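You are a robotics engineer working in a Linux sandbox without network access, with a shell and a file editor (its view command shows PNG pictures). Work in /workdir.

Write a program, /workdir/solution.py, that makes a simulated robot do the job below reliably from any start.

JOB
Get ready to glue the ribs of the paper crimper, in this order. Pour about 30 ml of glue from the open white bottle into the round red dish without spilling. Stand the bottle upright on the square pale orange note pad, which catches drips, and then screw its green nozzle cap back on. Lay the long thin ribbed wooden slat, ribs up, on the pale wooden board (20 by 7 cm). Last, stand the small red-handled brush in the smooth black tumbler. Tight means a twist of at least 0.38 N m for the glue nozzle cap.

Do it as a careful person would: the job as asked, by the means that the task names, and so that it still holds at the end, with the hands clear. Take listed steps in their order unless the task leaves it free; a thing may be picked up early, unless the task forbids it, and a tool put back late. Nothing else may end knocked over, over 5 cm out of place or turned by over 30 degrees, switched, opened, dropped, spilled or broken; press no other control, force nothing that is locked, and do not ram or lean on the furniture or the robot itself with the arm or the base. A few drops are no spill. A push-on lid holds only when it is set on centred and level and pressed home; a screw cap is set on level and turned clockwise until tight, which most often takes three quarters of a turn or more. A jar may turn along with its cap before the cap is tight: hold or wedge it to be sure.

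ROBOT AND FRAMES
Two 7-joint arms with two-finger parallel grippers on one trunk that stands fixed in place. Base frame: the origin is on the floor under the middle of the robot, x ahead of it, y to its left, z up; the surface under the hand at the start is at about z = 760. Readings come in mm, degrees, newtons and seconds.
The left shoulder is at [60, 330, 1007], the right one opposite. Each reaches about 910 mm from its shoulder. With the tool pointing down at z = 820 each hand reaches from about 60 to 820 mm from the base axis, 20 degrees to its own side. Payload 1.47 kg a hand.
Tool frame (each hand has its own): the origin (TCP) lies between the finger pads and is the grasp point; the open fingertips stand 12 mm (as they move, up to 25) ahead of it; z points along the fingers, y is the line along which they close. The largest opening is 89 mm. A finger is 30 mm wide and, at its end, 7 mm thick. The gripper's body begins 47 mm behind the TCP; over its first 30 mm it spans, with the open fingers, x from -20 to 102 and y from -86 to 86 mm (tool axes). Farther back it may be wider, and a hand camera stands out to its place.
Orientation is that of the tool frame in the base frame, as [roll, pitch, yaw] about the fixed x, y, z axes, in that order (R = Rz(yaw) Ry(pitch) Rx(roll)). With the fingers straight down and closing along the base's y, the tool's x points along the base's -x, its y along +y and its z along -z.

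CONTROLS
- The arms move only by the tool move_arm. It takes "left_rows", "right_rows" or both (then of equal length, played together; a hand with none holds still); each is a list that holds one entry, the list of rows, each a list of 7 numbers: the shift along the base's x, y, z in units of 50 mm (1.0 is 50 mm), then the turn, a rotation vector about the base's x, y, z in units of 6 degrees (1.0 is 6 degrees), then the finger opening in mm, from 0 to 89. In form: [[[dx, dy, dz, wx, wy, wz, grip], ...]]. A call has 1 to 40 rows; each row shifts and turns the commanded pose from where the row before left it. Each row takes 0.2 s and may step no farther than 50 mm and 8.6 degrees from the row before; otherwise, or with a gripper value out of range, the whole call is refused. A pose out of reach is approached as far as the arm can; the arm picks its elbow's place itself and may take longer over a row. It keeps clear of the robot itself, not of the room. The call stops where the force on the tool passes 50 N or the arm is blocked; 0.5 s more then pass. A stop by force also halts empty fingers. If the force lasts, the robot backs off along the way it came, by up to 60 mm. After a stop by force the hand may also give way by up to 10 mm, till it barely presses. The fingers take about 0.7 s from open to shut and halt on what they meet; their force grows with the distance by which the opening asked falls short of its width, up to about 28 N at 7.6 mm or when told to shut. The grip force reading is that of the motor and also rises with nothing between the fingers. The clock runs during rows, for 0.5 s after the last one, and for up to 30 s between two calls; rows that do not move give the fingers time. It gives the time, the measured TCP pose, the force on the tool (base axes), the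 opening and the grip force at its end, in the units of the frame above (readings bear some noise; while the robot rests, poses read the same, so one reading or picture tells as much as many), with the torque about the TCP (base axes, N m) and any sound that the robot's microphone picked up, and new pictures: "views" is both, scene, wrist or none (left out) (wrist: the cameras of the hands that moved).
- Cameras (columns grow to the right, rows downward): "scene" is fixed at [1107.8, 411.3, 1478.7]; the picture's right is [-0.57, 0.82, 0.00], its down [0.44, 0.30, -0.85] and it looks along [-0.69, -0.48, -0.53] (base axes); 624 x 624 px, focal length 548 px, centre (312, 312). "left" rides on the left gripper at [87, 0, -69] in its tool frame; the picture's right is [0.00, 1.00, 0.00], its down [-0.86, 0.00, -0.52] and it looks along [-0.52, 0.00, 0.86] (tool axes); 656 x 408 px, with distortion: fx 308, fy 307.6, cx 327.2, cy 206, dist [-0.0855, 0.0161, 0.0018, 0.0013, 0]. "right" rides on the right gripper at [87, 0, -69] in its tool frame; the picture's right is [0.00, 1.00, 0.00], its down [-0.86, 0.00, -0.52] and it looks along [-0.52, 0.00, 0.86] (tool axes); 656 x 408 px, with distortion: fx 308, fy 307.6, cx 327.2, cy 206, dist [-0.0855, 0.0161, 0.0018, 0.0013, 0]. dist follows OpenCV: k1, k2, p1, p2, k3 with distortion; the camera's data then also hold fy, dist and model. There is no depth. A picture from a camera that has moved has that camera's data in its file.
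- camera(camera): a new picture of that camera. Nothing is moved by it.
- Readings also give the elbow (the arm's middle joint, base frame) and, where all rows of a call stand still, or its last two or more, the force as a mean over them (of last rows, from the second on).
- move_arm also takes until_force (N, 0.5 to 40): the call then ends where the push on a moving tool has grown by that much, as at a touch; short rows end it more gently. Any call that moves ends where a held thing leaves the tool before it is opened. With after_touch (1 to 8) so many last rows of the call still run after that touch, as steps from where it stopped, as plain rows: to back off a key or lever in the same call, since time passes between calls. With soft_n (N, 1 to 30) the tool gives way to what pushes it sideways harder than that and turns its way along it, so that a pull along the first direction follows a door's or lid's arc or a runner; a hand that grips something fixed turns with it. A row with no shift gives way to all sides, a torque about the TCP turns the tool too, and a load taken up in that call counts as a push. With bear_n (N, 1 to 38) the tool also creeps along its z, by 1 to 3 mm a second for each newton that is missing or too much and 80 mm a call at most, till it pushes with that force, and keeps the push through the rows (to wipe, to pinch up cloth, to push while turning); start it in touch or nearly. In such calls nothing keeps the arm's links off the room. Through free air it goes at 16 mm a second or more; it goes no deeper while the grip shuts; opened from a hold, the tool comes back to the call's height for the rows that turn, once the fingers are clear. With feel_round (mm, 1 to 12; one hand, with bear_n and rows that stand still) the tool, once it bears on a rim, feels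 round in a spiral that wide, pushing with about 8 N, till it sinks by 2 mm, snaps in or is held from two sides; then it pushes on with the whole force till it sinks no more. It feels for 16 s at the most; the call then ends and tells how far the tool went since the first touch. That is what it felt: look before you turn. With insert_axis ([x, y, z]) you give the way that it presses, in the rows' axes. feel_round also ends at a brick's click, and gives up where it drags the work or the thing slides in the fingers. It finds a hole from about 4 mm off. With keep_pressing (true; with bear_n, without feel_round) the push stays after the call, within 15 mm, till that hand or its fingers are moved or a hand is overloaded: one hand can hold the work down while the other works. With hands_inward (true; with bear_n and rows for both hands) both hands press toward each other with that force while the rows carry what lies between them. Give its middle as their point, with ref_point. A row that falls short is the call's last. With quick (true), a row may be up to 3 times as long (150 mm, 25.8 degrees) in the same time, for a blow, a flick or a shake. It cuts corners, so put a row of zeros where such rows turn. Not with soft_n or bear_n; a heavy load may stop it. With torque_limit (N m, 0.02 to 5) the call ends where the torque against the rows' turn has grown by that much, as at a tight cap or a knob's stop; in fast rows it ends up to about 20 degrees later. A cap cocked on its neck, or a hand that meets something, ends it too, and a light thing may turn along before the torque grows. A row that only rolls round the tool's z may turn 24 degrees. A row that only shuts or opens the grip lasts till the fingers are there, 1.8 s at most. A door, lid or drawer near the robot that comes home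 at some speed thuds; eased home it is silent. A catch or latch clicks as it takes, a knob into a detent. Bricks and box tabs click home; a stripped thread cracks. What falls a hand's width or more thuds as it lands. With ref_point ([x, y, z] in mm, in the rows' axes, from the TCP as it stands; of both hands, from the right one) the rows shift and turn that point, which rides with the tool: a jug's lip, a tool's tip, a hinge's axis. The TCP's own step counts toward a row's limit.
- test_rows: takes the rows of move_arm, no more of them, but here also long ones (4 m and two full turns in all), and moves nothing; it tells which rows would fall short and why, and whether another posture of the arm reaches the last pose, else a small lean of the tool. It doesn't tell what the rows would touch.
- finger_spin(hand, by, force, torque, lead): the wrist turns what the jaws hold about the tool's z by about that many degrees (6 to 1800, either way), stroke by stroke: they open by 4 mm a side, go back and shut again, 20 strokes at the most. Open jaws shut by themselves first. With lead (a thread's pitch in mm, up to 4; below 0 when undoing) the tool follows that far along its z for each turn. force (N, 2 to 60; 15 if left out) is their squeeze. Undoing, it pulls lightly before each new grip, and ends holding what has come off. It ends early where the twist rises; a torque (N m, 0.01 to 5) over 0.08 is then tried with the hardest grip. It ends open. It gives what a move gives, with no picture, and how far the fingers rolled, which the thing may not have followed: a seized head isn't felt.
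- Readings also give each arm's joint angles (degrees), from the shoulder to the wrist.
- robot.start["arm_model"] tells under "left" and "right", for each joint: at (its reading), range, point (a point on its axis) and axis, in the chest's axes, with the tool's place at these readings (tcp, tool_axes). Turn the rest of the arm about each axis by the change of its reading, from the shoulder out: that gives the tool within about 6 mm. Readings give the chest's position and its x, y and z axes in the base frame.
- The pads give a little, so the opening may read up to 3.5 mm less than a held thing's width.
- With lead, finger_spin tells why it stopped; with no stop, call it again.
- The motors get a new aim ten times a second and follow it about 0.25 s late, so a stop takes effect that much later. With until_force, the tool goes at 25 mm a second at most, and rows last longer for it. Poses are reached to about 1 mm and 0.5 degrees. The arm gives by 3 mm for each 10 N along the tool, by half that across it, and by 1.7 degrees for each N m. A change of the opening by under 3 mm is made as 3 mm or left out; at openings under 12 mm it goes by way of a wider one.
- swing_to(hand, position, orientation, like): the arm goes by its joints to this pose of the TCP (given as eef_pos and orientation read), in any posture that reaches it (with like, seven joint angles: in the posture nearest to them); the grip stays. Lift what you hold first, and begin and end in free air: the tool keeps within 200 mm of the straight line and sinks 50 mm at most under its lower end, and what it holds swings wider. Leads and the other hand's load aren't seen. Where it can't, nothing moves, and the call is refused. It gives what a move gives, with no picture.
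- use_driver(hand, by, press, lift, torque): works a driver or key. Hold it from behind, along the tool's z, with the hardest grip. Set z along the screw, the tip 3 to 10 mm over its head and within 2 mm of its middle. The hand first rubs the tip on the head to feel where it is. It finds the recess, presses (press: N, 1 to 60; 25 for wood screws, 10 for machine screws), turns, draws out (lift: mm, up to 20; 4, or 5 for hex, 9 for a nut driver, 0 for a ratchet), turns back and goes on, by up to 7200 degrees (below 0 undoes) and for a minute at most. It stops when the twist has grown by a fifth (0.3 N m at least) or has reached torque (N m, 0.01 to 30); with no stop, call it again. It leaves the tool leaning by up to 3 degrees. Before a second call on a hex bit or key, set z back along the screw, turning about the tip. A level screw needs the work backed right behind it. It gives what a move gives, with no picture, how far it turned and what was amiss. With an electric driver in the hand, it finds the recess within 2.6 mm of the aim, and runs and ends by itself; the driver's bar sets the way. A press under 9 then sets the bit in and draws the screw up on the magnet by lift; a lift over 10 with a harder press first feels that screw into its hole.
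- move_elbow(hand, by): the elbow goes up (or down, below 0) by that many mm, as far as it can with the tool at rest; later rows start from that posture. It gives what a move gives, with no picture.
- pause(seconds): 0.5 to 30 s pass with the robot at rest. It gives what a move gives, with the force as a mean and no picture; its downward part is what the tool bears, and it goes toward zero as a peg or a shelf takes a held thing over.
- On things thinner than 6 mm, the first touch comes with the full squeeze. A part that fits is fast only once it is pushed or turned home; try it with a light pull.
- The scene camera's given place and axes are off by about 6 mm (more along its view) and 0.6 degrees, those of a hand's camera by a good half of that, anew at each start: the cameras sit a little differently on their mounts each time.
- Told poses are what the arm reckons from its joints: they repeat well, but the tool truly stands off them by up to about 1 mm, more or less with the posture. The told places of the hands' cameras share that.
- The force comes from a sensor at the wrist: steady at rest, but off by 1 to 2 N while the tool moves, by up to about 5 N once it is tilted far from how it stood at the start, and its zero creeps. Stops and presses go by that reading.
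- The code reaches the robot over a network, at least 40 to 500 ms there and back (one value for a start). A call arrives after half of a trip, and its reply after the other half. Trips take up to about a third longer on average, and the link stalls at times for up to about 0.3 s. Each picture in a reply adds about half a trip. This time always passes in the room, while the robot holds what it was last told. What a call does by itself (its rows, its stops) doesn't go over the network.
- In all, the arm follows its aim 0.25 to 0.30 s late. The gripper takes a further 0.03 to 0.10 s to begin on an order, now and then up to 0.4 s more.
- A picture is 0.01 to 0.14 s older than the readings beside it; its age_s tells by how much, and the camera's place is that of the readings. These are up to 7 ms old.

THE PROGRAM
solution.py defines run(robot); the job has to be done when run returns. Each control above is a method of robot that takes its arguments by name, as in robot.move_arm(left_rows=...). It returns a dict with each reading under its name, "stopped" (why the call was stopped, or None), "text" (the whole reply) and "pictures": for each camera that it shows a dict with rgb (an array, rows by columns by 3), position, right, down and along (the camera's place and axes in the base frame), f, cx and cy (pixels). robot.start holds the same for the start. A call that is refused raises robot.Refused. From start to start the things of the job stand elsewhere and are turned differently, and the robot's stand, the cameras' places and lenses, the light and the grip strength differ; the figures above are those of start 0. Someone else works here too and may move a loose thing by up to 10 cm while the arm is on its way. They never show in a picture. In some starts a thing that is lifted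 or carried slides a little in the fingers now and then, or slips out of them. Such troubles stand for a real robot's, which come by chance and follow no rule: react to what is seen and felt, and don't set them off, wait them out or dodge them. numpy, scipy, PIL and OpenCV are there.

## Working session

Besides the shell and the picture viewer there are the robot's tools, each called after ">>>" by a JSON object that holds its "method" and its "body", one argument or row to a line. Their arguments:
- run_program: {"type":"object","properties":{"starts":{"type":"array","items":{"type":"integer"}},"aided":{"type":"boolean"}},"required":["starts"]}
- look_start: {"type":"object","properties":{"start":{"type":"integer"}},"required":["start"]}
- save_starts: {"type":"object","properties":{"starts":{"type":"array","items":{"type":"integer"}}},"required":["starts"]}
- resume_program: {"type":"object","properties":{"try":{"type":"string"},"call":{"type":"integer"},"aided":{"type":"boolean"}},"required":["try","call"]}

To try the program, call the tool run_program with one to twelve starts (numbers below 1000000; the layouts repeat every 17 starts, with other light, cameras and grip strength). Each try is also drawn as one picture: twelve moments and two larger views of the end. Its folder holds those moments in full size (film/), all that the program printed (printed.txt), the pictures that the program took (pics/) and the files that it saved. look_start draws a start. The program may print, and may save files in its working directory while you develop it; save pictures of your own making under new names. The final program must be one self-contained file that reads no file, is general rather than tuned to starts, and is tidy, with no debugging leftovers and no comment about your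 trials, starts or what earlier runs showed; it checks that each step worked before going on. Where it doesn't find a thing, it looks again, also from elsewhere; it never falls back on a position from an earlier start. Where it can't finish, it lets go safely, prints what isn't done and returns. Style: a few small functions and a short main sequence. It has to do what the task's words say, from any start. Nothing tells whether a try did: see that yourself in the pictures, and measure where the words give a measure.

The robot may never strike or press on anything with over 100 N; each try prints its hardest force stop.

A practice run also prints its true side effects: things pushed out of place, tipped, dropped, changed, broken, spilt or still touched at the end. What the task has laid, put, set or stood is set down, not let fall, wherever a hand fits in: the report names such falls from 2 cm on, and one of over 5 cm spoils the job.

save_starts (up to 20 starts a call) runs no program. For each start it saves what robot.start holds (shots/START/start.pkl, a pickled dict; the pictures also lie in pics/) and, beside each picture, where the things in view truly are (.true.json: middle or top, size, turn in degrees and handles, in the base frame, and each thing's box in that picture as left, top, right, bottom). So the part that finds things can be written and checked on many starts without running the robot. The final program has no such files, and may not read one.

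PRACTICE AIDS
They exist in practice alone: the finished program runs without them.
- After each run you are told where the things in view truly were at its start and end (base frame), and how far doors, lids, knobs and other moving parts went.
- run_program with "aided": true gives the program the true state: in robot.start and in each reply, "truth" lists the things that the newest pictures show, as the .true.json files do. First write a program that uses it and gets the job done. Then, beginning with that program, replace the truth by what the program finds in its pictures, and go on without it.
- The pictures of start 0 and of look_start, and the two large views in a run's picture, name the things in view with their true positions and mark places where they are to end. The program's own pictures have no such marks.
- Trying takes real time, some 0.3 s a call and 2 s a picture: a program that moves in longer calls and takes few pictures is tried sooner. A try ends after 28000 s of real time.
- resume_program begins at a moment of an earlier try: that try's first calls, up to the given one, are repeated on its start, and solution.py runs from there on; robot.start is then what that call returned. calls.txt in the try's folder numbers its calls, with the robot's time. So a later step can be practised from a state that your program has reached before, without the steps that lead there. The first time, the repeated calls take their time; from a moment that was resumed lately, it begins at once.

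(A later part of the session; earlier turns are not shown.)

>>> {"method": "run_program", "body": {
  "starts": [105,106,107,108,109,110],
  "aided": true
}}

```text
start 105: the program ran to its end; ended at 326 s after 202 calls; force stops 0; side effects: crimper base was dropped, not set down; picture: runs/013_start105/film.png
truly, at the start (base frame, mm): white glue bottle middle [763.0, 146.0, 823.0], turned -82.0 degrees; glue dish middle [456.0, 304.0, 783.0], turned -159.0 degrees; sticky notes middle [455.0, 165.0, 765.0], turned -6.0 degrees; three-rib crimper slat middle [731.0, -294.0, 762.0], turned -100.0 degrees; scrap board middle [610.0, -298.0, 766.0], turned 89.0 degrees; glue brush middle [519.0, -258.0, 765.0], turned 106.0 degrees; black tumbler middle [586.0, -121.0, 823.0], turned 169.0 degrees; glue stick cap middle [480.0, 430.0, 842.0], turned 90.0 degrees; spring clamp arm middle [432.0, 649.0, 773.0], turned to -0.0 degrees (shut 0.0, open 36.0); yardstick middle [320.0, 600.0, 761.0], turned 90.0 degrees; spring clamp middle [463.0, 645.0, 773.0], turned 90.0 degrees; glue stick middle [480.0, 430.0, 804.0], turned 90.0 degrees; bone folder middle [390.0, 480.0, 763.0], turned 90.0 degrees; spring clamp arm middle [432.0, 819.0, 773.0], turned to -0.0 degrees (shut 0.0, open 36.0); spring clamp middle [462.0, 815.0, 773.0], turned 90.0 degrees; glue nozzle cap middle [460.0, -100.0, 783.0], turned 90.0 degrees
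truly, at the end (base frame, mm): white glue bottle middle [457.0, 167.0, 833.0], turned -124.0 degrees; glue dish middle [456.0, 304.0, 783.0], turned -159.0 degrees; sticky notes middle [455.0, 166.0, 765.0], turned -6.0 degrees; three-rib crimper slat middle [735.0, -292.0, 770.0], turned -149.0 degrees; scrap board middle [610.0, -298.0, 766.0], turned 89.0 degrees; glue brush middle [519.0, -258.0, 765.0], turned 106.0 degrees; black tumbler middle [586.0, -121.0, 823.0], turned 169.0 degrees; glue stick cap middle [480.0, 430.0, 842.0], turned 90.0 degrees; glue stick middle [480.0, 430.0, 804.0], turned 90.0 degrees; bone folder middle [390.0, 480.0, 763.0], turned 90.0 degrees; yardstick middle [320.0, 600.0, 761.0], turned 90.0 degrees; spring clamp arm middle [432.0, 649.0, 773.0], turned to -0.0 degrees (shut 0.0, open 36.0); spring clamp middle [463.0, 645.0, 773.0], turned 90.0 degrees; glue nozzle cap middle [457.0, 167.0, 907.0], turned -155.0 degrees; finished prop bag middle [550.0, -650.0, 783.0]
truly, parts that move: spring clamp arm turns from 0 (shut) to 36 (open) degrees: -0 at the start, -0 to -0 on the way, -0 at the end; spring clamp arm turns from 0 (shut) to 36 (open) degrees: -0 at the start, -0 to -0 on the way, -0 at the end; stapler arm turns from 0 (shut) to 9 (open) degrees: -0 at the start, -0 to -0 on the way, -0 at the end; binder clip handle turns from 0 (shut) to 42 (open) degrees: -0 at the start, -0 to -0 on the way, -0 at the end; binder clip handle turns from 0 (shut) to 42 (open) degrees: -0 at the start, -0 to -0 on the way, -0 at the end; left glasses arm turns from 0 (shut) to 72 (open) degrees: 0 at the start, 0 to 0 on the way, 0 at the end; binder clip handle turns from 0 (shut) to 42 (open) degrees: -0 at the start, -0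 to -0 on the way, -0 at the end; spring clamp arm turns from 0 (shut) to 36 (open) degrees: -0 at the start, -0 to -0 on the way, -0 at the end
[96] Beginning again: the cap is not where it was.
[135] Beginning again: the board is not where it was.
[161] Beginning again: the board is not where it was.
[168] Putting the slat back: the right hand has lost what it held.
[194] Beginning again: the slat is not where it was.
[202] Not done: lay the slat on the board; stand the brush in the tumbler

start 106: the program ran to its end; ended at 357 s after 214 calls; force stops 0; side effects: none; picture: runs/013_start106/film.png
truly, at the start (base frame, mm): white glue bottle middle [524.0, 4.0, 823.0], turned -23.0 degrees; glue dish middle [346.0, 260.0, 783.0], turned -112.0 degrees; sticky notes middle [348.0, 133.0, 765.0], turned -125.0 degrees; three-rib crimper slat middle [641.0, -245.0, 762.0], turned -90.0 degrees; scrap board middle [508.0, -302.0, 766.0], turned 61.0 degrees; glue brush middle [323.0, -260.0, 765.0], turned 93.0 degrees; black tumbler middle [731.0, 127.0, 823.0], turned -14.0 degrees; glue nozzle cap middle [410.0, -50.0, 783.0], turned 90.0 degrees
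truly, at the end (base frame, mm): white glue bottle middle [346.0, 132.0, 833.0], turned 41.0 degrees; glue dish middle [346.0, 260.0, 783.0], turned -112.0 degrees; sticky notes middle [348.0, 133.0, 765.0], turned -125.0 degrees; three-rib crimper slat middle [641.0, -244.0, 762.0], turned -90.0 degrees; scrap board middle [508.0, -302.0, 766.0], turned 61.0 degrees; glue brush middle [323.0, -260.0, 765.0], turned 93.0 degrees; black tumbler middle [731.0, 127.0, 823.0], turned -14.0 degrees; glue stick cap middle [430.0, 480.0, 842.0], turned 90.0 degrees; glue stick middle [430.0, 480.0, 804.0], turned 90.0 degrees; bone folder middle [340.0, 530.0, 763.0], turned 90.0 degrees; finished prop bag middle [500.0, -600.0, 783.0]; yardstick middle [270.0, 650.0, 761.0], turned 90.0 degrees; spring clamp arm middle [382.0, 699.0, 773.0], turned to -0.0 degrees (shut 0.0, open 36.0); spring clamp middle [413.0, 695.0, 773.0], turned 90.0 degrees; glue nozzle cap middle [346.0, 132.0, 907.0], turned -168.0 degrees; stapler arm middle [535.0, 272.0, 801.0], turned to -0.0 degrees (shut 0.0, open 9.0)
truly, parts that move: stapler arm turns from 0 (shut) to 9 (open) degrees: -0 at the start, -0 to -0 on the way, -0 at the end; binder clip handle turns from 0 (shut) to 42 (open) degrees: -0 at the start, -0 to -0 on the way, -0 at the end; binder clip handle turns from 0 (shut) to 42 (open) degrees: -0 at the start, -0 to -0 on the way, -0 at the end; left glasses arm turns from 0 (shut) to 72 (open) degrees: 0 at the start, 0 to 0 on the way, 0 at the end; binder clip handle turns from 0 (shut) to 42 (open) degrees: -0 at the start, -0 to -0 on the way, -0 at the end; spring clamp arm turns from 0 (shut) to 36 (open) degrees: -0 at the start, -0 to -0 on the way, -0 at the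 end
[96] Beginning again: the cap is not where it was.
[133] Beginning again: the board is not where it was.
[155] Beginning again: the board is not where it was.
[200] Beginning again: the board is not where it was.
[214] Not done: lay the slat on the board; stand the brush in the tumbler

start 107: the program ran to its end; ended at 360 s after 182 calls; force stops 0; side effects: crimper base was dropped, not set down; picture: runs/013_start107/film.png
truly, at the start (base frame, mm): white glue bottle middle [371.0, 104.0, 823.0], turned 94.0 degrees; glue dish middle [414.0, 291.0, 783.0], turned 158.0 degrees; sticky notes middle [458.0, 39.0, 765.0], turned 85.0 degrees; three-rib crimper slat middle [701.0, 38.0, 762.0], turned 90.0 degrees; scrap board middle [527.0, -140.0, 766.0], turned 85.0 degrees; glue brush middle [336.0, -236.0, 765.0], turned 68.0 degrees; black tumbler middle [634.0, -48.0, 823.0], turned -78.0 degrees; stapler arm middle [535.0, 272.0, 801.0], turned to -0.0 degrees (shut 0.0, open 9.0); glue stick cap middle [430.0, 480.0, 842.0], turned 90.0 degrees; stapler middle [535.0, 270.0, 776.0], turned 98.0 degrees; glue nozzle cap middle [410.0, -50.0, 783.0], turned 90.0 degrees; glue stick middle [430.0, 480.0, 804.0], turned 90.0 degrees
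truly, at the end (base frame, mm): white glue bottle middle [462.0, 37.0, 833.0], turned 100.0 degrees; glue dish middle [414.0, 291.0, 783.0], turned 158.0 degrees; sticky notes middle [459.0, 39.0, 765.0], turned 85.0 degrees; three-rib crimper slat middle [536.0, -135.0, 774.0], turned 99.0 degrees; scrap board middle [527.0, -140.0, 766.0], turned 85.0 degrees; glue brush middle [336.0, -236.0, 765.0], turned 68.0 degrees; black tumbler middle [634.0, -48.0, 823.0], turned -78.0 degrees; glue stick cap middle [430.0, 480.0, 842.0], turned 90.0 degrees; glue stick middle [430.0, 480.0, 804.0], turned 90.0 degrees; bone folder middle [340.0, 530.0, 763.0], turned 90.0 degrees; finished prop bag middle [500.0, -600.0, 783.0]; yardstick middle [270.0, 650.0, 761.0], turned 90.0 degrees; spring clamp arm middle [382.0, 699.0, 773.0], turned to -0.0 degrees (shut 0.0, open 36.0); spring clamp middle [413.0, 695.0, 773.0], turned 90.0 degrees; stapler arm middle [535.0, 272.0, 801.0], turned to -0.0 degrees (shut 0.0, open 9.0); stapler middle [535.0, 270.0, 776.0], turned 98.0 degrees
truly, parts that move: stapler arm turns from 0 (shut) to 9 (open) degrees: -0 at the start, -0 to -0 on the way, -0 at the end; binder clip handle turns from 0 (shut) to 42 (open) degrees: -0 at the start, -0 to -0 on the way, -0 at the end; binder clip handle turns from 0 (shut) to 42 (open) degrees: -0 at the start, -0 to -0 on the way, -0 at the end; left glasses arm turns from 0 (shut) to 72 (open) degrees: 0 at the start, 0 to 0 on the way, 0 at the end; binder clip handle turns from 0 (shut) to 42 (open) degrees: -0 at the start, -0 to -0 on the way, -0 at the end; spring clamp arm turns from 0 (shut) to 36 (open) degrees: -0 at the start, -0 to -0 on the way, -0 at the end
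[116] Beginning again: the board is not where it was.
[128] Beginning again: the slat has slipped out.
[152] Beginning again: the slat is not where it was.
[175] Beginning again: the slat is not where it was.
[182] Not done: lay the slat on the board; stand the brush in the tumbler

start 108: the program ran to its end; ended at 323 s after 164 calls; force stops 0; side effects: none; picture: runs/013_start108/film.png
truly, at the start (base frame, mm): white glue bottle middle [367.0, 136.0, 823.0], turned 113.0 degrees; glue dish middle [401.0, 401.0, 783.0], turned -158.0 degrees; sticky notes middle [257.0, -21.0, 765.0], turned -27.0 degrees; three-rib crimper slat middle [668.0, -90.0, 762.0], turned 84.0 degrees; scrap board middle [526.0, -296.0, 766.0], turned 118.0 degrees; glue brush middle [345.0, -223.0, 765.0], turned -119.0 degrees; black tumbler middle [556.0, 125.0, 823.0], turned 1.0 degrees; glue nozzle cap middle [410.0, 0.0, 783.0], turned 90.0 degrees
truly, at the end (base frame, mm): white glue bottle middle [256.0, -20.0, 833.0], turned 36.0 degrees; glue dish middle [401.0, 401.0, 783.0], turned -158.0 degrees; sticky notes middle [256.0, -20.0, 765.0], turned -28.0 degrees; three-rib crimper slat middle [668.0, -90.0, 762.0], turned 84.0 degrees; scrap board middle [526.0, -296.0, 766.0], turned 118.0 degrees; glue brush middle [345.0, -223.0, 765.0], turned -119.0 degrees; black tumbler middle [556.0, 125.0, 823.0], turned 1.0 degrees; glue stick cap middle [430.0, 530.0, 842.0], turned 90.0 degrees; glue stick middle [430.0, 530.0, 804.0], turned 90.0 degrees; bone folder middle [340.0, 580.0, 763.0], turned 90.0 degrees; finished prop bag middle [500.0, -550.0, 783.0]; yardstick middle [270.0, 700.0, 761.0], turned 90.0 degrees; stapler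 arm middle [535.0, 322.0, 801.0], turned to -0.0 degrees (shut 0.0, open 9.0); stapler middle [535.0, 320.0, 776.0], turned 98.0 degrees; binder clip handle middle [611.0, 411.0, 779.0], turned to -0.0 degrees (shut 0.0, open 42.0); binder clip middle [614.0, 412.0, 767.0], turned 110.0 degrees
truly, parts that move: stapler arm turns from 0 (shut) to 9 (open) degrees: -0 at the start, -0 to -0 on the way, -0 at the end; binder clip handle turns from 0 (shut) to 42 (open) degrees: -0 at the start, -0 to -0 on the way, -0 at the end; binder clip handle turns from 0 (shut) to 42 (open) degrees: -0 at the start, -0 to -0 on the way, -0 at the end; binder clip handle turns from 0 (shut) to 42 (open) degrees: -0 at the start, -0 to -0 on the way, -0 at the end; spring clamp arm turns from 0 (shut) to 36 (open) degrees: -0 at the start, -0 to -0 on the way, -0 at the end
[25] Beginning again: the left hand has lost what it held.
[66] Beginning again: the pad is not where it was.
[131] Beginning again: the right hand did not arrive .
[157] Beginning again: the bottle is not where it was.
[164] Not done: screw the cap on tight; lay the slat on the board; stand the brush in the tumbler

start 109: the program ran to its end; ended at 310 s after 188 calls; force stops 0; side effects: crimper base is still touched; picture: runs/013_start109/film.png
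truly, at the start (base frame, mm): white glue bottle middle [572.0, 70.0, 823.0], turned 149.0 degrees; glue dish middle [370.0, 119.0, 783.0], turned -156.0 degrees; sticky notes middle [370.0, -70.0, 765.0], turned -21.0 degrees; three-rib crimper slat middle [785.0, -90.0, 763.0], turned -166.0 degrees; scrap board middle [594.0, -129.0, 766.0], turned -89.0 degrees; glue brush middle [423.0, -242.0, 765.0], turned 133.0 degrees; black tumbler middle [727.0, 94.0, 823.0], turned 51.0 degrees; glue nozzle cap middle [460.0, -50.0, 783.0], turned 90.0 degrees; stapler arm middle [585.0, 272.0, 801.0], turned to -0.0 degrees (shut 0.0, open 9.0)
truly, at the end (base frame, mm): white glue bottle middle [371.0, -65.0, 833.0], turned 162.0 degrees; glue dish middle [370.0, 119.0, 783.0], turned -156.0 degrees; sticky notes middle [371.0, -69.0, 765.0], turned -21.0 degrees; three-rib crimper slat middle [594.0, -137.0, 987.0], turned 91.0 degrees; scrap board middle [594.0, -129.0, 766.0], turned -89.0 degrees; glue brush middle [423.0, -242.0, 765.0], turned 133.0 degrees; black tumbler middle [727.0, 94.0, 823.0], turned 51.0 degrees; glue nozzle cap middle [371.0, -65.0, 907.0], turned -163.0 degrees; glue stick cap middle [480.0, 480.0, 842.0], turned 90.0 degrees; glue stick middle [480.0, 480.0, 804.0], turned 90.0 degrees; bone folder middle [390.0, 530.0, 763.0], turned 90.0 degrees; yardstick middle [320.0, 650.0, 761.0], turned 90.0 degrees; eraser middle [690.0, 220.0, 766.0], turned 120.0 degrees; stapler arm middle [585.0, 272.0, 801.0], turned to -0.0 degrees (shut 0.0, open 9.0); spring clamp arm middle [432.0, 699.0, 773.0], turned to -0.0 degrees (shut 0.0, open 36.0); spring clamp middle [463.0, 695.0, 773.0], turned 90.0 degrees
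truly, parts that move: stapler arm turns from 0 (shut) to 9 (open) degrees: -0 at the start, -0 to -0 on the way, -0 at the end; binder clip handle turns from 0 (shut) to 42 (open) degrees: -0 at the start, -0 to -0 on the way, -0 at the end; binder clip handle turns from 0 (shut) to 42 (open) degrees: -0 at the start, -0 to -0 on the way, -0 at the end; binder clip handle turns from 0 (shut) to 42 (open) degrees: -0 at the start, -0 to -0 on the way, -0 at the end; spring clamp arm turns from 0 (shut) to 36 (open) degrees: -0 at the start, -0 to -0 on the way, -0 at the end
[97] Beginning again: the cap is not where it was.
[136] Beginning again: the board is not where it was.
[156] Beginning again: the board is not where it was.
[160] Putting the slat back: no way was found that is in reach and clear.
[176] Beginning again: the board is not where it was.
[180] Putting the slat back: no way was found that is in reach and clear.
[184] Putting the slat back: no way was found that is in reach and clear.
[188] Not done: lay the slat on the board; stand the brush in the tumbler

start 110: the program ran to its end; ended at 369 s after 214 calls; force stops 0; side effects: none; picture: runs/013_start110/film.png
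truly, at the start (base frame, mm): white glue bottle middle [603.0, -241.0, 823.0], turned -153.0 degrees; glue dish middle [463.0, 152.0, 783.0], turned -92.0 degrees; sticky notes middle [306.0, 88.0, 765.0], turned 94.0 degrees; three-rib crimper slat middle [678.0, -273.0, 762.0], turned -91.0 degrees; scrap board middle [559.0, -381.0, 766.0], turned 130.0 degrees; glue brush middle [332.0, -168.0, 765.0], turned 67.0 degrees; black tumbler middle [720.0, 56.0, 823.0], turned -123.0 degrees; glue nozzle cap middle [460.0, -100.0, 783.0], turned 90.0 degrees
truly, at the end (base frame, mm): white glue bottle middle [308.0, 92.0, 833.0], turned -94.0 degrees; glue dish middle [463.0, 152.0, 783.0], turned -92.0 degrees; sticky notes middle [307.0, 88.0, 765.0], turned 94.0 degrees; three-rib crimper slat middle [678.0, -283.0, 762.0], turned -91.0 degrees; scrap board middle [559.0, -381.0, 766.0], turned 130.0 degrees; glue brush middle [332.0, -168.0, 765.0], turned 67.0 degrees; black tumbler middle [720.0, 56.0, 823.0], turned -123.0 degrees; glue stick cap middle [480.0, 430.0, 842.0], turned 90.0 degrees; glue stick middle [480.0, 430.0, 804.0], turned 90.0 degrees; bone folder middle [390.0, 480.0, 763.0], turned 90.0 degrees; yardstick middle [320.0, 600.0, 761.0], turned 90.0 degrees; spring clamp arm middle [432.0, 649.0, 773.0], turned to -0.0 degrees (shut 0.0, open 36.0); spring clamp middle [463.0, 645.0, 773.0], turned 90.0 degrees; finished prop bag middle [550.0, -650.0, 783.0]
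truly, parts that move: stapler arm turns from 0 (shut) to 9 (open) degrees: -0 at the start, -0 to -0 on the way, -0 at the end; binder clip handle turns from 0 (shut) to 42 (open) degrees: -0 at the start, -0 to -0 on the way, -0 at the end; binder clip handle turns from 0 (shut) to 42 (open) degrees: -0 at the start, -0 to -0 on the way, -0 at the end; left glasses arm turns from 0 (shut) to 72 (open) degrees: 0 at the start, 0 to 0 on the way, 0 at the end; binder clip handle turns from 0 (shut) to 42 (open) degrees: -0 at the start, -0 to -0 on the way, -0 at the end; spring clamp arm turns from 0 (shut) to 36 (open) degrees: -0 at the start, -0 to -0 on the way, -0 at the end
[116] Beginning again: the board is not where it was.
[138] Beginning again: the board is not where it was.
[183] Beginning again: the board is not where it was.
[200] Beginning again: no way was found that is in reach and clear.
[214] Not done: screw the cap on tight; lay the slat on the board; stand the brush in the tumbler
```

```bash
cd /workdir && ls && wc -l src/* && cat src/a_geometry.py src/b_planner.py
```

```text
__pycache__
b.sh
build.sh
dev
my
old
pics
runs
shots
solution.py
src
start0
  111 src/a_geometry.py
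  179 src/b_planner.py
  299 src/c_vision.py
  112 src/d_bot.py
   21 src/dev_log.py
  113 src/e_routes.py
  433 src/f_steps.py
   25 src/x3.py
    2 src/x4.py
   68 src/z_dev.py
 1363 total
"""Gets ready to glue the crimper's ribs: pours glue, caps the bottle, lays out the slat, stands up the brush.

Lengths are in mm and angles in degrees. A thing's frame has its origin under its middle, x along it and z up.
"""
from collections import namedtuple
from contextlib import suppress

import cv2
import numpy as np
from scipy import ndimage
from scipy.spatial.transform import Rotation

TABLE = 760.0
HOVER = TABLE + 250
HANDS = ("left", "right")
OPEN = 89.0
AHEAD, LEFT, UP = np.eye(3)
RANDOM = np.random.default_rng(0)


class Trouble(Exception):
    """A step did not go as planned and has to be begun again."""


def require(condition, complaint):
    if not condition:
        raise Trouble(complaint)


# ---------------------------------------------------------------- geometry

def column(value):
    return np.asarray(value, float)[..., None]


def length(vector):
    return np.linalg.norm(vector, axis=-1)


def level(heading):
    """The horizontal unit vector with this heading."""
    angle = np.radians(heading)
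    return np.stack([np.cos(angle), np.sin(angle), 0 * angle], -1)


def bearing(vector):
    return np.degrees(np.arctan2(vector[..., 1], vector[..., 0]))


def wrap(angle, period=360):
    return (angle + period / 2) % period - period / 2


def upright(yaw):
    return np.stack([level(yaw), level(yaw + 90), 0 * level(yaw) + UP], -1)


def attitude(heading, pitch):
    """Tool axes that point along heading, pitched down, and close horizontally; the camera is above or ahead."""
    ahead, angle = level(heading), column(np.radians(pitch))
    z = np.cos(angle) * ahead - np.sin(angle) * UP
    x = np.sin(angle) * ahead + np.cos(angle) * UP
    return np.stack([x, np.cross(z, x), z], -1)


def turned(axes, vector):
    return np.einsum("...ij,...j->...i", axes, vector)


def turn_between(first, second):
    return Rotation.from_matrix(second @ np.swapaxes(first, -1, -2)).as_rotvec(degrees=True)


def turn_matrix(vector):
    return Rotation.from_rotvec(vector, degrees=True).as_matrix()


class Pose(namedtuple("Pose", "position axes")):
    """A place and the axes there, or many of them at once. outer @ inner takes a pose out of the frame of outer."""

    def __matmul__(self, inner):
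        return Pose(self.position + turned(self.axes, inner.position), self.axes @ inner.axes)

    def inverse(self):
        axes = np.swapaxes(self.axes, -1, -2)
        return Pose(-turned(axes, self.position), axes)

    def place(self, points):
        return self.position[..., None, :] + points @ np.swapaxes(self.axes, -1, -2)

    def raised(self, height):
        return Pose(self.position + column(height) * UP, self.axes)

    def at(self, z):
        return self.raised(z - self.position[..., 2])

    def back(self, distance):
        return Pose(self.position - distance * self.axes[..., 2], self.axes)

    def facing(self, yaw):
        return Pose(self.position, upright(yaw))

    @property
    def yaw(self):
        return bearing(self.axes[..., 1]) - 90

    @property
    def heading(self):
        """Of a tool: the heading of its attitude."""
        return self.yaw + 180


# ---------------------------------------------------------------- arm model and planning

FINGER_BALLS = [(0, 4, 8, 14), (0, 6, -16, 15)]
LINK_BALLS = [(0, 22, -45, 15), (0, 26, -70, 16)]
BODY_BALLS = [(0, 27, -68, 24), (0, -27, -68, 24), (0, 18, -105, 35), (0, -18, -105, 35), (0, 0, -145, 48),
              (-38, 0, -90, 20), (-38, 0, -108, 20), (93, 0, -79, 21), (72, 0, -112, 16), (55, 0, -140, 16),
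              (0, 0, -190, 43), (0, 0, -228, 42), (0, 0, -265, 42)]
FINGERS = 2 * len(FINGER_BALLS)
LOAD_BALLS = {"bottle": np.array([(0, 0, 26, 29), (0, 0, 66, 29), (0, 0, 111, 16)]), "cap": np.array([(0, 0, 15, 16)]),
              "slat": np.linspace((-135, 0, 2, 11), (135, 0, 2, 11), 10), "brush": np.linspace((-78, 0, 5, 10), (72, 0, 5, 10), 6)}
POSTS = {"bottle": [(29, 90), (15, 158)], "cap": [(15, 46)], "dish": [(45, 46)], "tumbler": [(37, 125)]}
TRUNK = [(-50, 0, 50, 2000), (60, 330, 70, 1000), (60, -330, 70, 1000)]
STRETCH = 647

Route = namedtuple("Route", "take carry leave grasp dislike", defaults=([], [], None, 0))
Route.__doc__ = "Tool poses before, with and after a load, the tool's pose in the load's frame, and an extra cost."
Plan = namedtuple("Plan", "cost hand choice first last")


def other_hand(hand):
    return HANDS[hand == "left"]


def tool_balls(opening):
    """Spheres (x, y, z, radius) that cover the gripper, in the tool frame; the fingers come first."""
    jaws = [(x, side * (y + opening / 2), z, r) for x, y, z, r in FINGER_BALLS + LINK_BALLS for side in (1, -1)]
    return np.array(jaws + BODY_BALLS)


class Arm:
    """The kinematics of one arm, for many sets of joint angles at once."""

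    def __init__(self, start, hand):
        model, chest = start["arm_model"][hand], np.array(start["chest position"])
        self.sign = 1 if hand == "left" else -1
        self.zero, self.limits = np.array(model["at"]), np.array(model["range"])
        self.points, self.axes = np.array(model["point"]) + chest, np.array(model["axis"])
        self.tcp, self.tool = np.array(model["tcp"]) + chest, np.array(model["tool_axes"]).T

    def forward(self, joints):
        """The tool's pose, and a point and the direction of each joint's axis."""
        turn, shift, points, axes = np.tile(np.eye(3), (len(joints), 1, 1)), 0, [], []
        for angle, point, axis in zip((joints - self.zero).T, self.points, self.axes):
            points.append(turn @ point + shift)
            axes.append(turn @ axis)
            turn = turn @ turn_matrix(column(angle) * axis / length(axis))
            shift = points[-1] - turn @ point
        return Pose(turn @ self.tcp + shift, turn @ self.tool), np.stack(points, 1), np.stack(axes, 1)

    def follow(self, joints, goal, steps):
        """Moves the joints to a pose with the least motion, as the robot does; gives them and the miss."""
        for _ in range(steps):
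            tool, points, hinges = self.forward(joints)
            miss = np.hstack([goal.position - tool.position, 150 * np.cross(tool.axes, goal.axes, axis=1).sum(2)])
            rates = np.concatenate([np.cross(hinges, tool.position[:, None] - points), 300 * hinges], 2)
            pull = np.linalg.solve(rates.transpose(0, 2, 1) @ rates + 20 * np.eye(6), miss[..., None])
            step = np.degrees(rates @ pull)[..., 0]
            joints = joints + step / np.maximum(1, abs(step).max(1, keepdims=True) / 40)
        return joints, length(miss) + 1000 * (np.einsum("nij,nij->n", tool.axes, goal.axes) < 2)

    def hull(self, joints, opening):
        """Centres and radii of spheres that cover the gripper and the arm, and the stretch of the arm."""
        tool, points, hinges = self.forward(joints)
        shoulder, elbow, wrist = points[:, 1], points[:, 3], points[:, 5]
        upper, knee, fore, side = (self.sign * hinges[:, i] for i in (2, 3, 4, 5))
        links = [(wrist, 48), (wrist + 65 * side, 46), (wrist + 65 * side + 60 * fore, 42),
                 (wrist + 40 * side + 120 * fore, 45), (wrist + 180 * fore, 46), (wrist + 240 * fore, 48),
                 (wrist + 300 * fore, 52), (elbow, 55), (elbow + 65 * knee, 50), (shoulder - 200 * upper, 58),
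                 (shoulder - 120 * upper, 62)]
        balls = tool_balls(opening)
        centres = np.concatenate([tool.place(balls[:, :3]), np.stack([centre for centre, _ in links], 1)], 1)
        return centres, np.r_[balls[:, 3], [radius for _, radius in links]], length(wrist - shoulder)


def post_gap(centres, posts):
    """The distance of points from upright cylinders (x, y, radius, top)."""
    gap = np.full(centres.shape[:-1], 999.0)
    for x, y, radius, top in posts:
        out, over = np.hypot(centres[..., 0] - x, centres[..., 1] - y) - radius, centres[..., 2] - top
        gap = np.minimum(gap, np.hypot(out.clip(0), over.clip(0)) + np.maximum(out, over).clip(None, 0))
    return gap


def ball_gap(centres, radii, others, other_radii):
    squares = (centres ** 2).sum(-1)[..., None] + (others ** 2).sum(-1)[..., None, :]
    apart = np.sqrt((squares - 2 * centres @ np.swapaxes(others, -1, -2)).clip(0))
    return (apart - radii[:, None] - other_radii).min((-1, -2))


def lack(margin, wanted):
    """A cost that is 0 with the wanted margin and 1 with none."""
    return (1 - margin / wanted).clip(0) ** 2


class Planner:
    """Searches for the posture and the free choices with which an arm can follow a route and keep clear."""

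    def __init__(self, bot, hand, opening=OPEN, handled=None, into=None, room=40, beside=None):
        self.arm, self.now, self.opening, self.clutter = bot.arms[hand], bot.joints(hand), opening, bot.clutter
        self.other, self.room, self.load = bot.hull(other_hand(hand), beside), room, LOAD_BALLS.get(handled)
        self.posts = bot.posts(name for name in POSTS if name not in (handled, into))
        self.touched = bot.posts([into])

    def strain(self, joints, load=None):
        """How badly postures lack room: 0 is ample, from 10 on something touches."""
        centres, radii, stretch = self.arm.hull(joints, self.opening)
        body, body_radii, tool = centres[:, FINGERS:], radii[FINGERS:], slice(0, len(radii) - 11)
        solid = (post_gap(centres, self.posts) - radii).min(1)
        solid = np.minimum(solid, (post_gap(centres[:, :-4], TRUNK) - radii[:-4]).min(1) - 10)
        solid = np.minimum(solid, (body[..., 2] - body_radii).min(1) - TABLE)
        solid = np.minimum(solid, ball_gap(centres[:, tool], radii[tool], centres[:, -6:], radii[-6:]))
        loose = (self.clutter(centres) - radii).min(1)
        if load is not None:
            solid = np.minimum(solid, (post_gap(load, self.posts) - self.load[:, 3]).min(1))
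            loose = np.minimum(loose, (self.clutter(load) - self.load[:, 3]).min(1))
        near = (post_gap(body, self.touched) - body_radii).min(1) + 8
        spare = np.minimum(joints - self.arm.limits[:, 0], self.arm.limits[:, 1] - joints).min(1)
        hard = (lack(solid, 30) + lack(near, 15) + lack(ball_gap(centres, radii, *self.other), self.room)
                + lack(spare - 3, 15) + lack(STRETCH - stretch, 25))
        return 10 * hard + np.minimum(4 * lack(loose, 25), 8 - loose.clip(None, 0) / 50)

    def swing(self, joints, goal):
        """The cost of swinging to a pose in the postures nearest to these, and the joints there."""
        joints, miss = self.arm.follow(joints, goal, 22)
        joints = wrap(joints - self.arm.limits.mean(1)) + self.arm.limits.mean(1)
        cost = np.where(miss < 1, self.strain(joints), 99)
        for share in np.linspace(0.15, 0.85, 6):
            alive = cost < 10
            between = self.now + share * (joints[alive] - self.now)
            cost[alive] = np.maximum(cost[alive], self.strain(between).clip(0, 20) / 4)
        return cost, joints

    def play(self, route, joints, swing):
        """The cost of each variant of a route, and the joints at its beginning and end."""
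        def spread(pose):
            return Pose(np.broadcast_to(pose.position, (len(joints), 3)), np.broadcast_to(pose.axes, (len(joints), 3, 3)))

        poses = [spread(pose) for pose in route.take + route.carry + route.leave]
        cost, first = self.swing(joints, poses[0]) if swing else (np.zeros(len(joints)), joints)
        joints, here = first.copy(), self.arm.forward(first)[0]
        for leg, goal in enumerate(poses):
            shift, turn = goal.position - here.position, turn_between(here.axes, goal.axes)
            steps = 0 if swing and not leg else int(max(length(shift).max() / 70, length(turn).max() / 15)) + 1
            for share in np.linspace(0, 1, steps + 1)[1:]:
                i = np.flatnonzero(cost < 10)
                if not len(i):
                    break
                tool = Pose(here.position + share * shift, turn_matrix(share * turn) @ here.axes)
                after, miss = self.arm.follow(joints[i], Pose(tool.position[i], tool.axes[i]), 3)
                loaded = 0 <= leg - len(route.take) < len(route.carry)
                load = (tool @ route.grasp.inverse()).place(self.load[:, :3])[i] if loaded else None
                haste = abs(after - joints[i]).max(1) / (8 + (length(shift[i]) / 5 + length(turn[i])) / steps)
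                cost[i] = np.maximum(cost[i], self.strain(after, load) + (miss / 2) ** 2 + 3 * (haste - 1).clip(0) ** 2)
                joints[i] = after
            here = goal
        return np.where(cost < 10, cost + abs(first - self.now).sum(1) / 1000 + route.dislike, np.inf), first, joints

    def search(self, route, options, swing, count):
        """Tries choices at random, then varies the best of them; gives those that work, the best first."""
        choice = {name: RANDOM.choice(values, count) for name, values in options.items()}
        seeds = RANDOM.uniform(*self.arm.limits.T, (count, 7)) * [0.7, 0.5, 0.7, 1, 1, 1, 1]
        seeds[:count // 8 if swing else count] = self.now
        found = []
        for _ in range(3 if swing else 1):
            cost, first, last = self.play(route(**choice), seeds, swing)
            found += [(cost[i], {name: values[i] for name, values in choice.items()}, first[i], last[i])
                      for i in np.argsort(cost)[:12] if cost[i] < np.inf]
            found.sort(key=lambda entry: entry[0])
            if found and found[0][0] < 0.6:
                break
            if found:
                count, parents = 300, [found[i] for i in RANDOM.integers(min(len(found), 12), size=300)]
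                seeds = np.array([parent[2] for parent in parents]) + RANDOM.normal(0, 12, (count, 7))
            choice = {name: RANDOM.choice(values, count) for name, values in options.items()}
            for name in choice if found else ():
                choice[name] = np.where(RANDOM.random(count) < 0.3, choice[name], [parent[1][name] for parent in parents])
        return found
```

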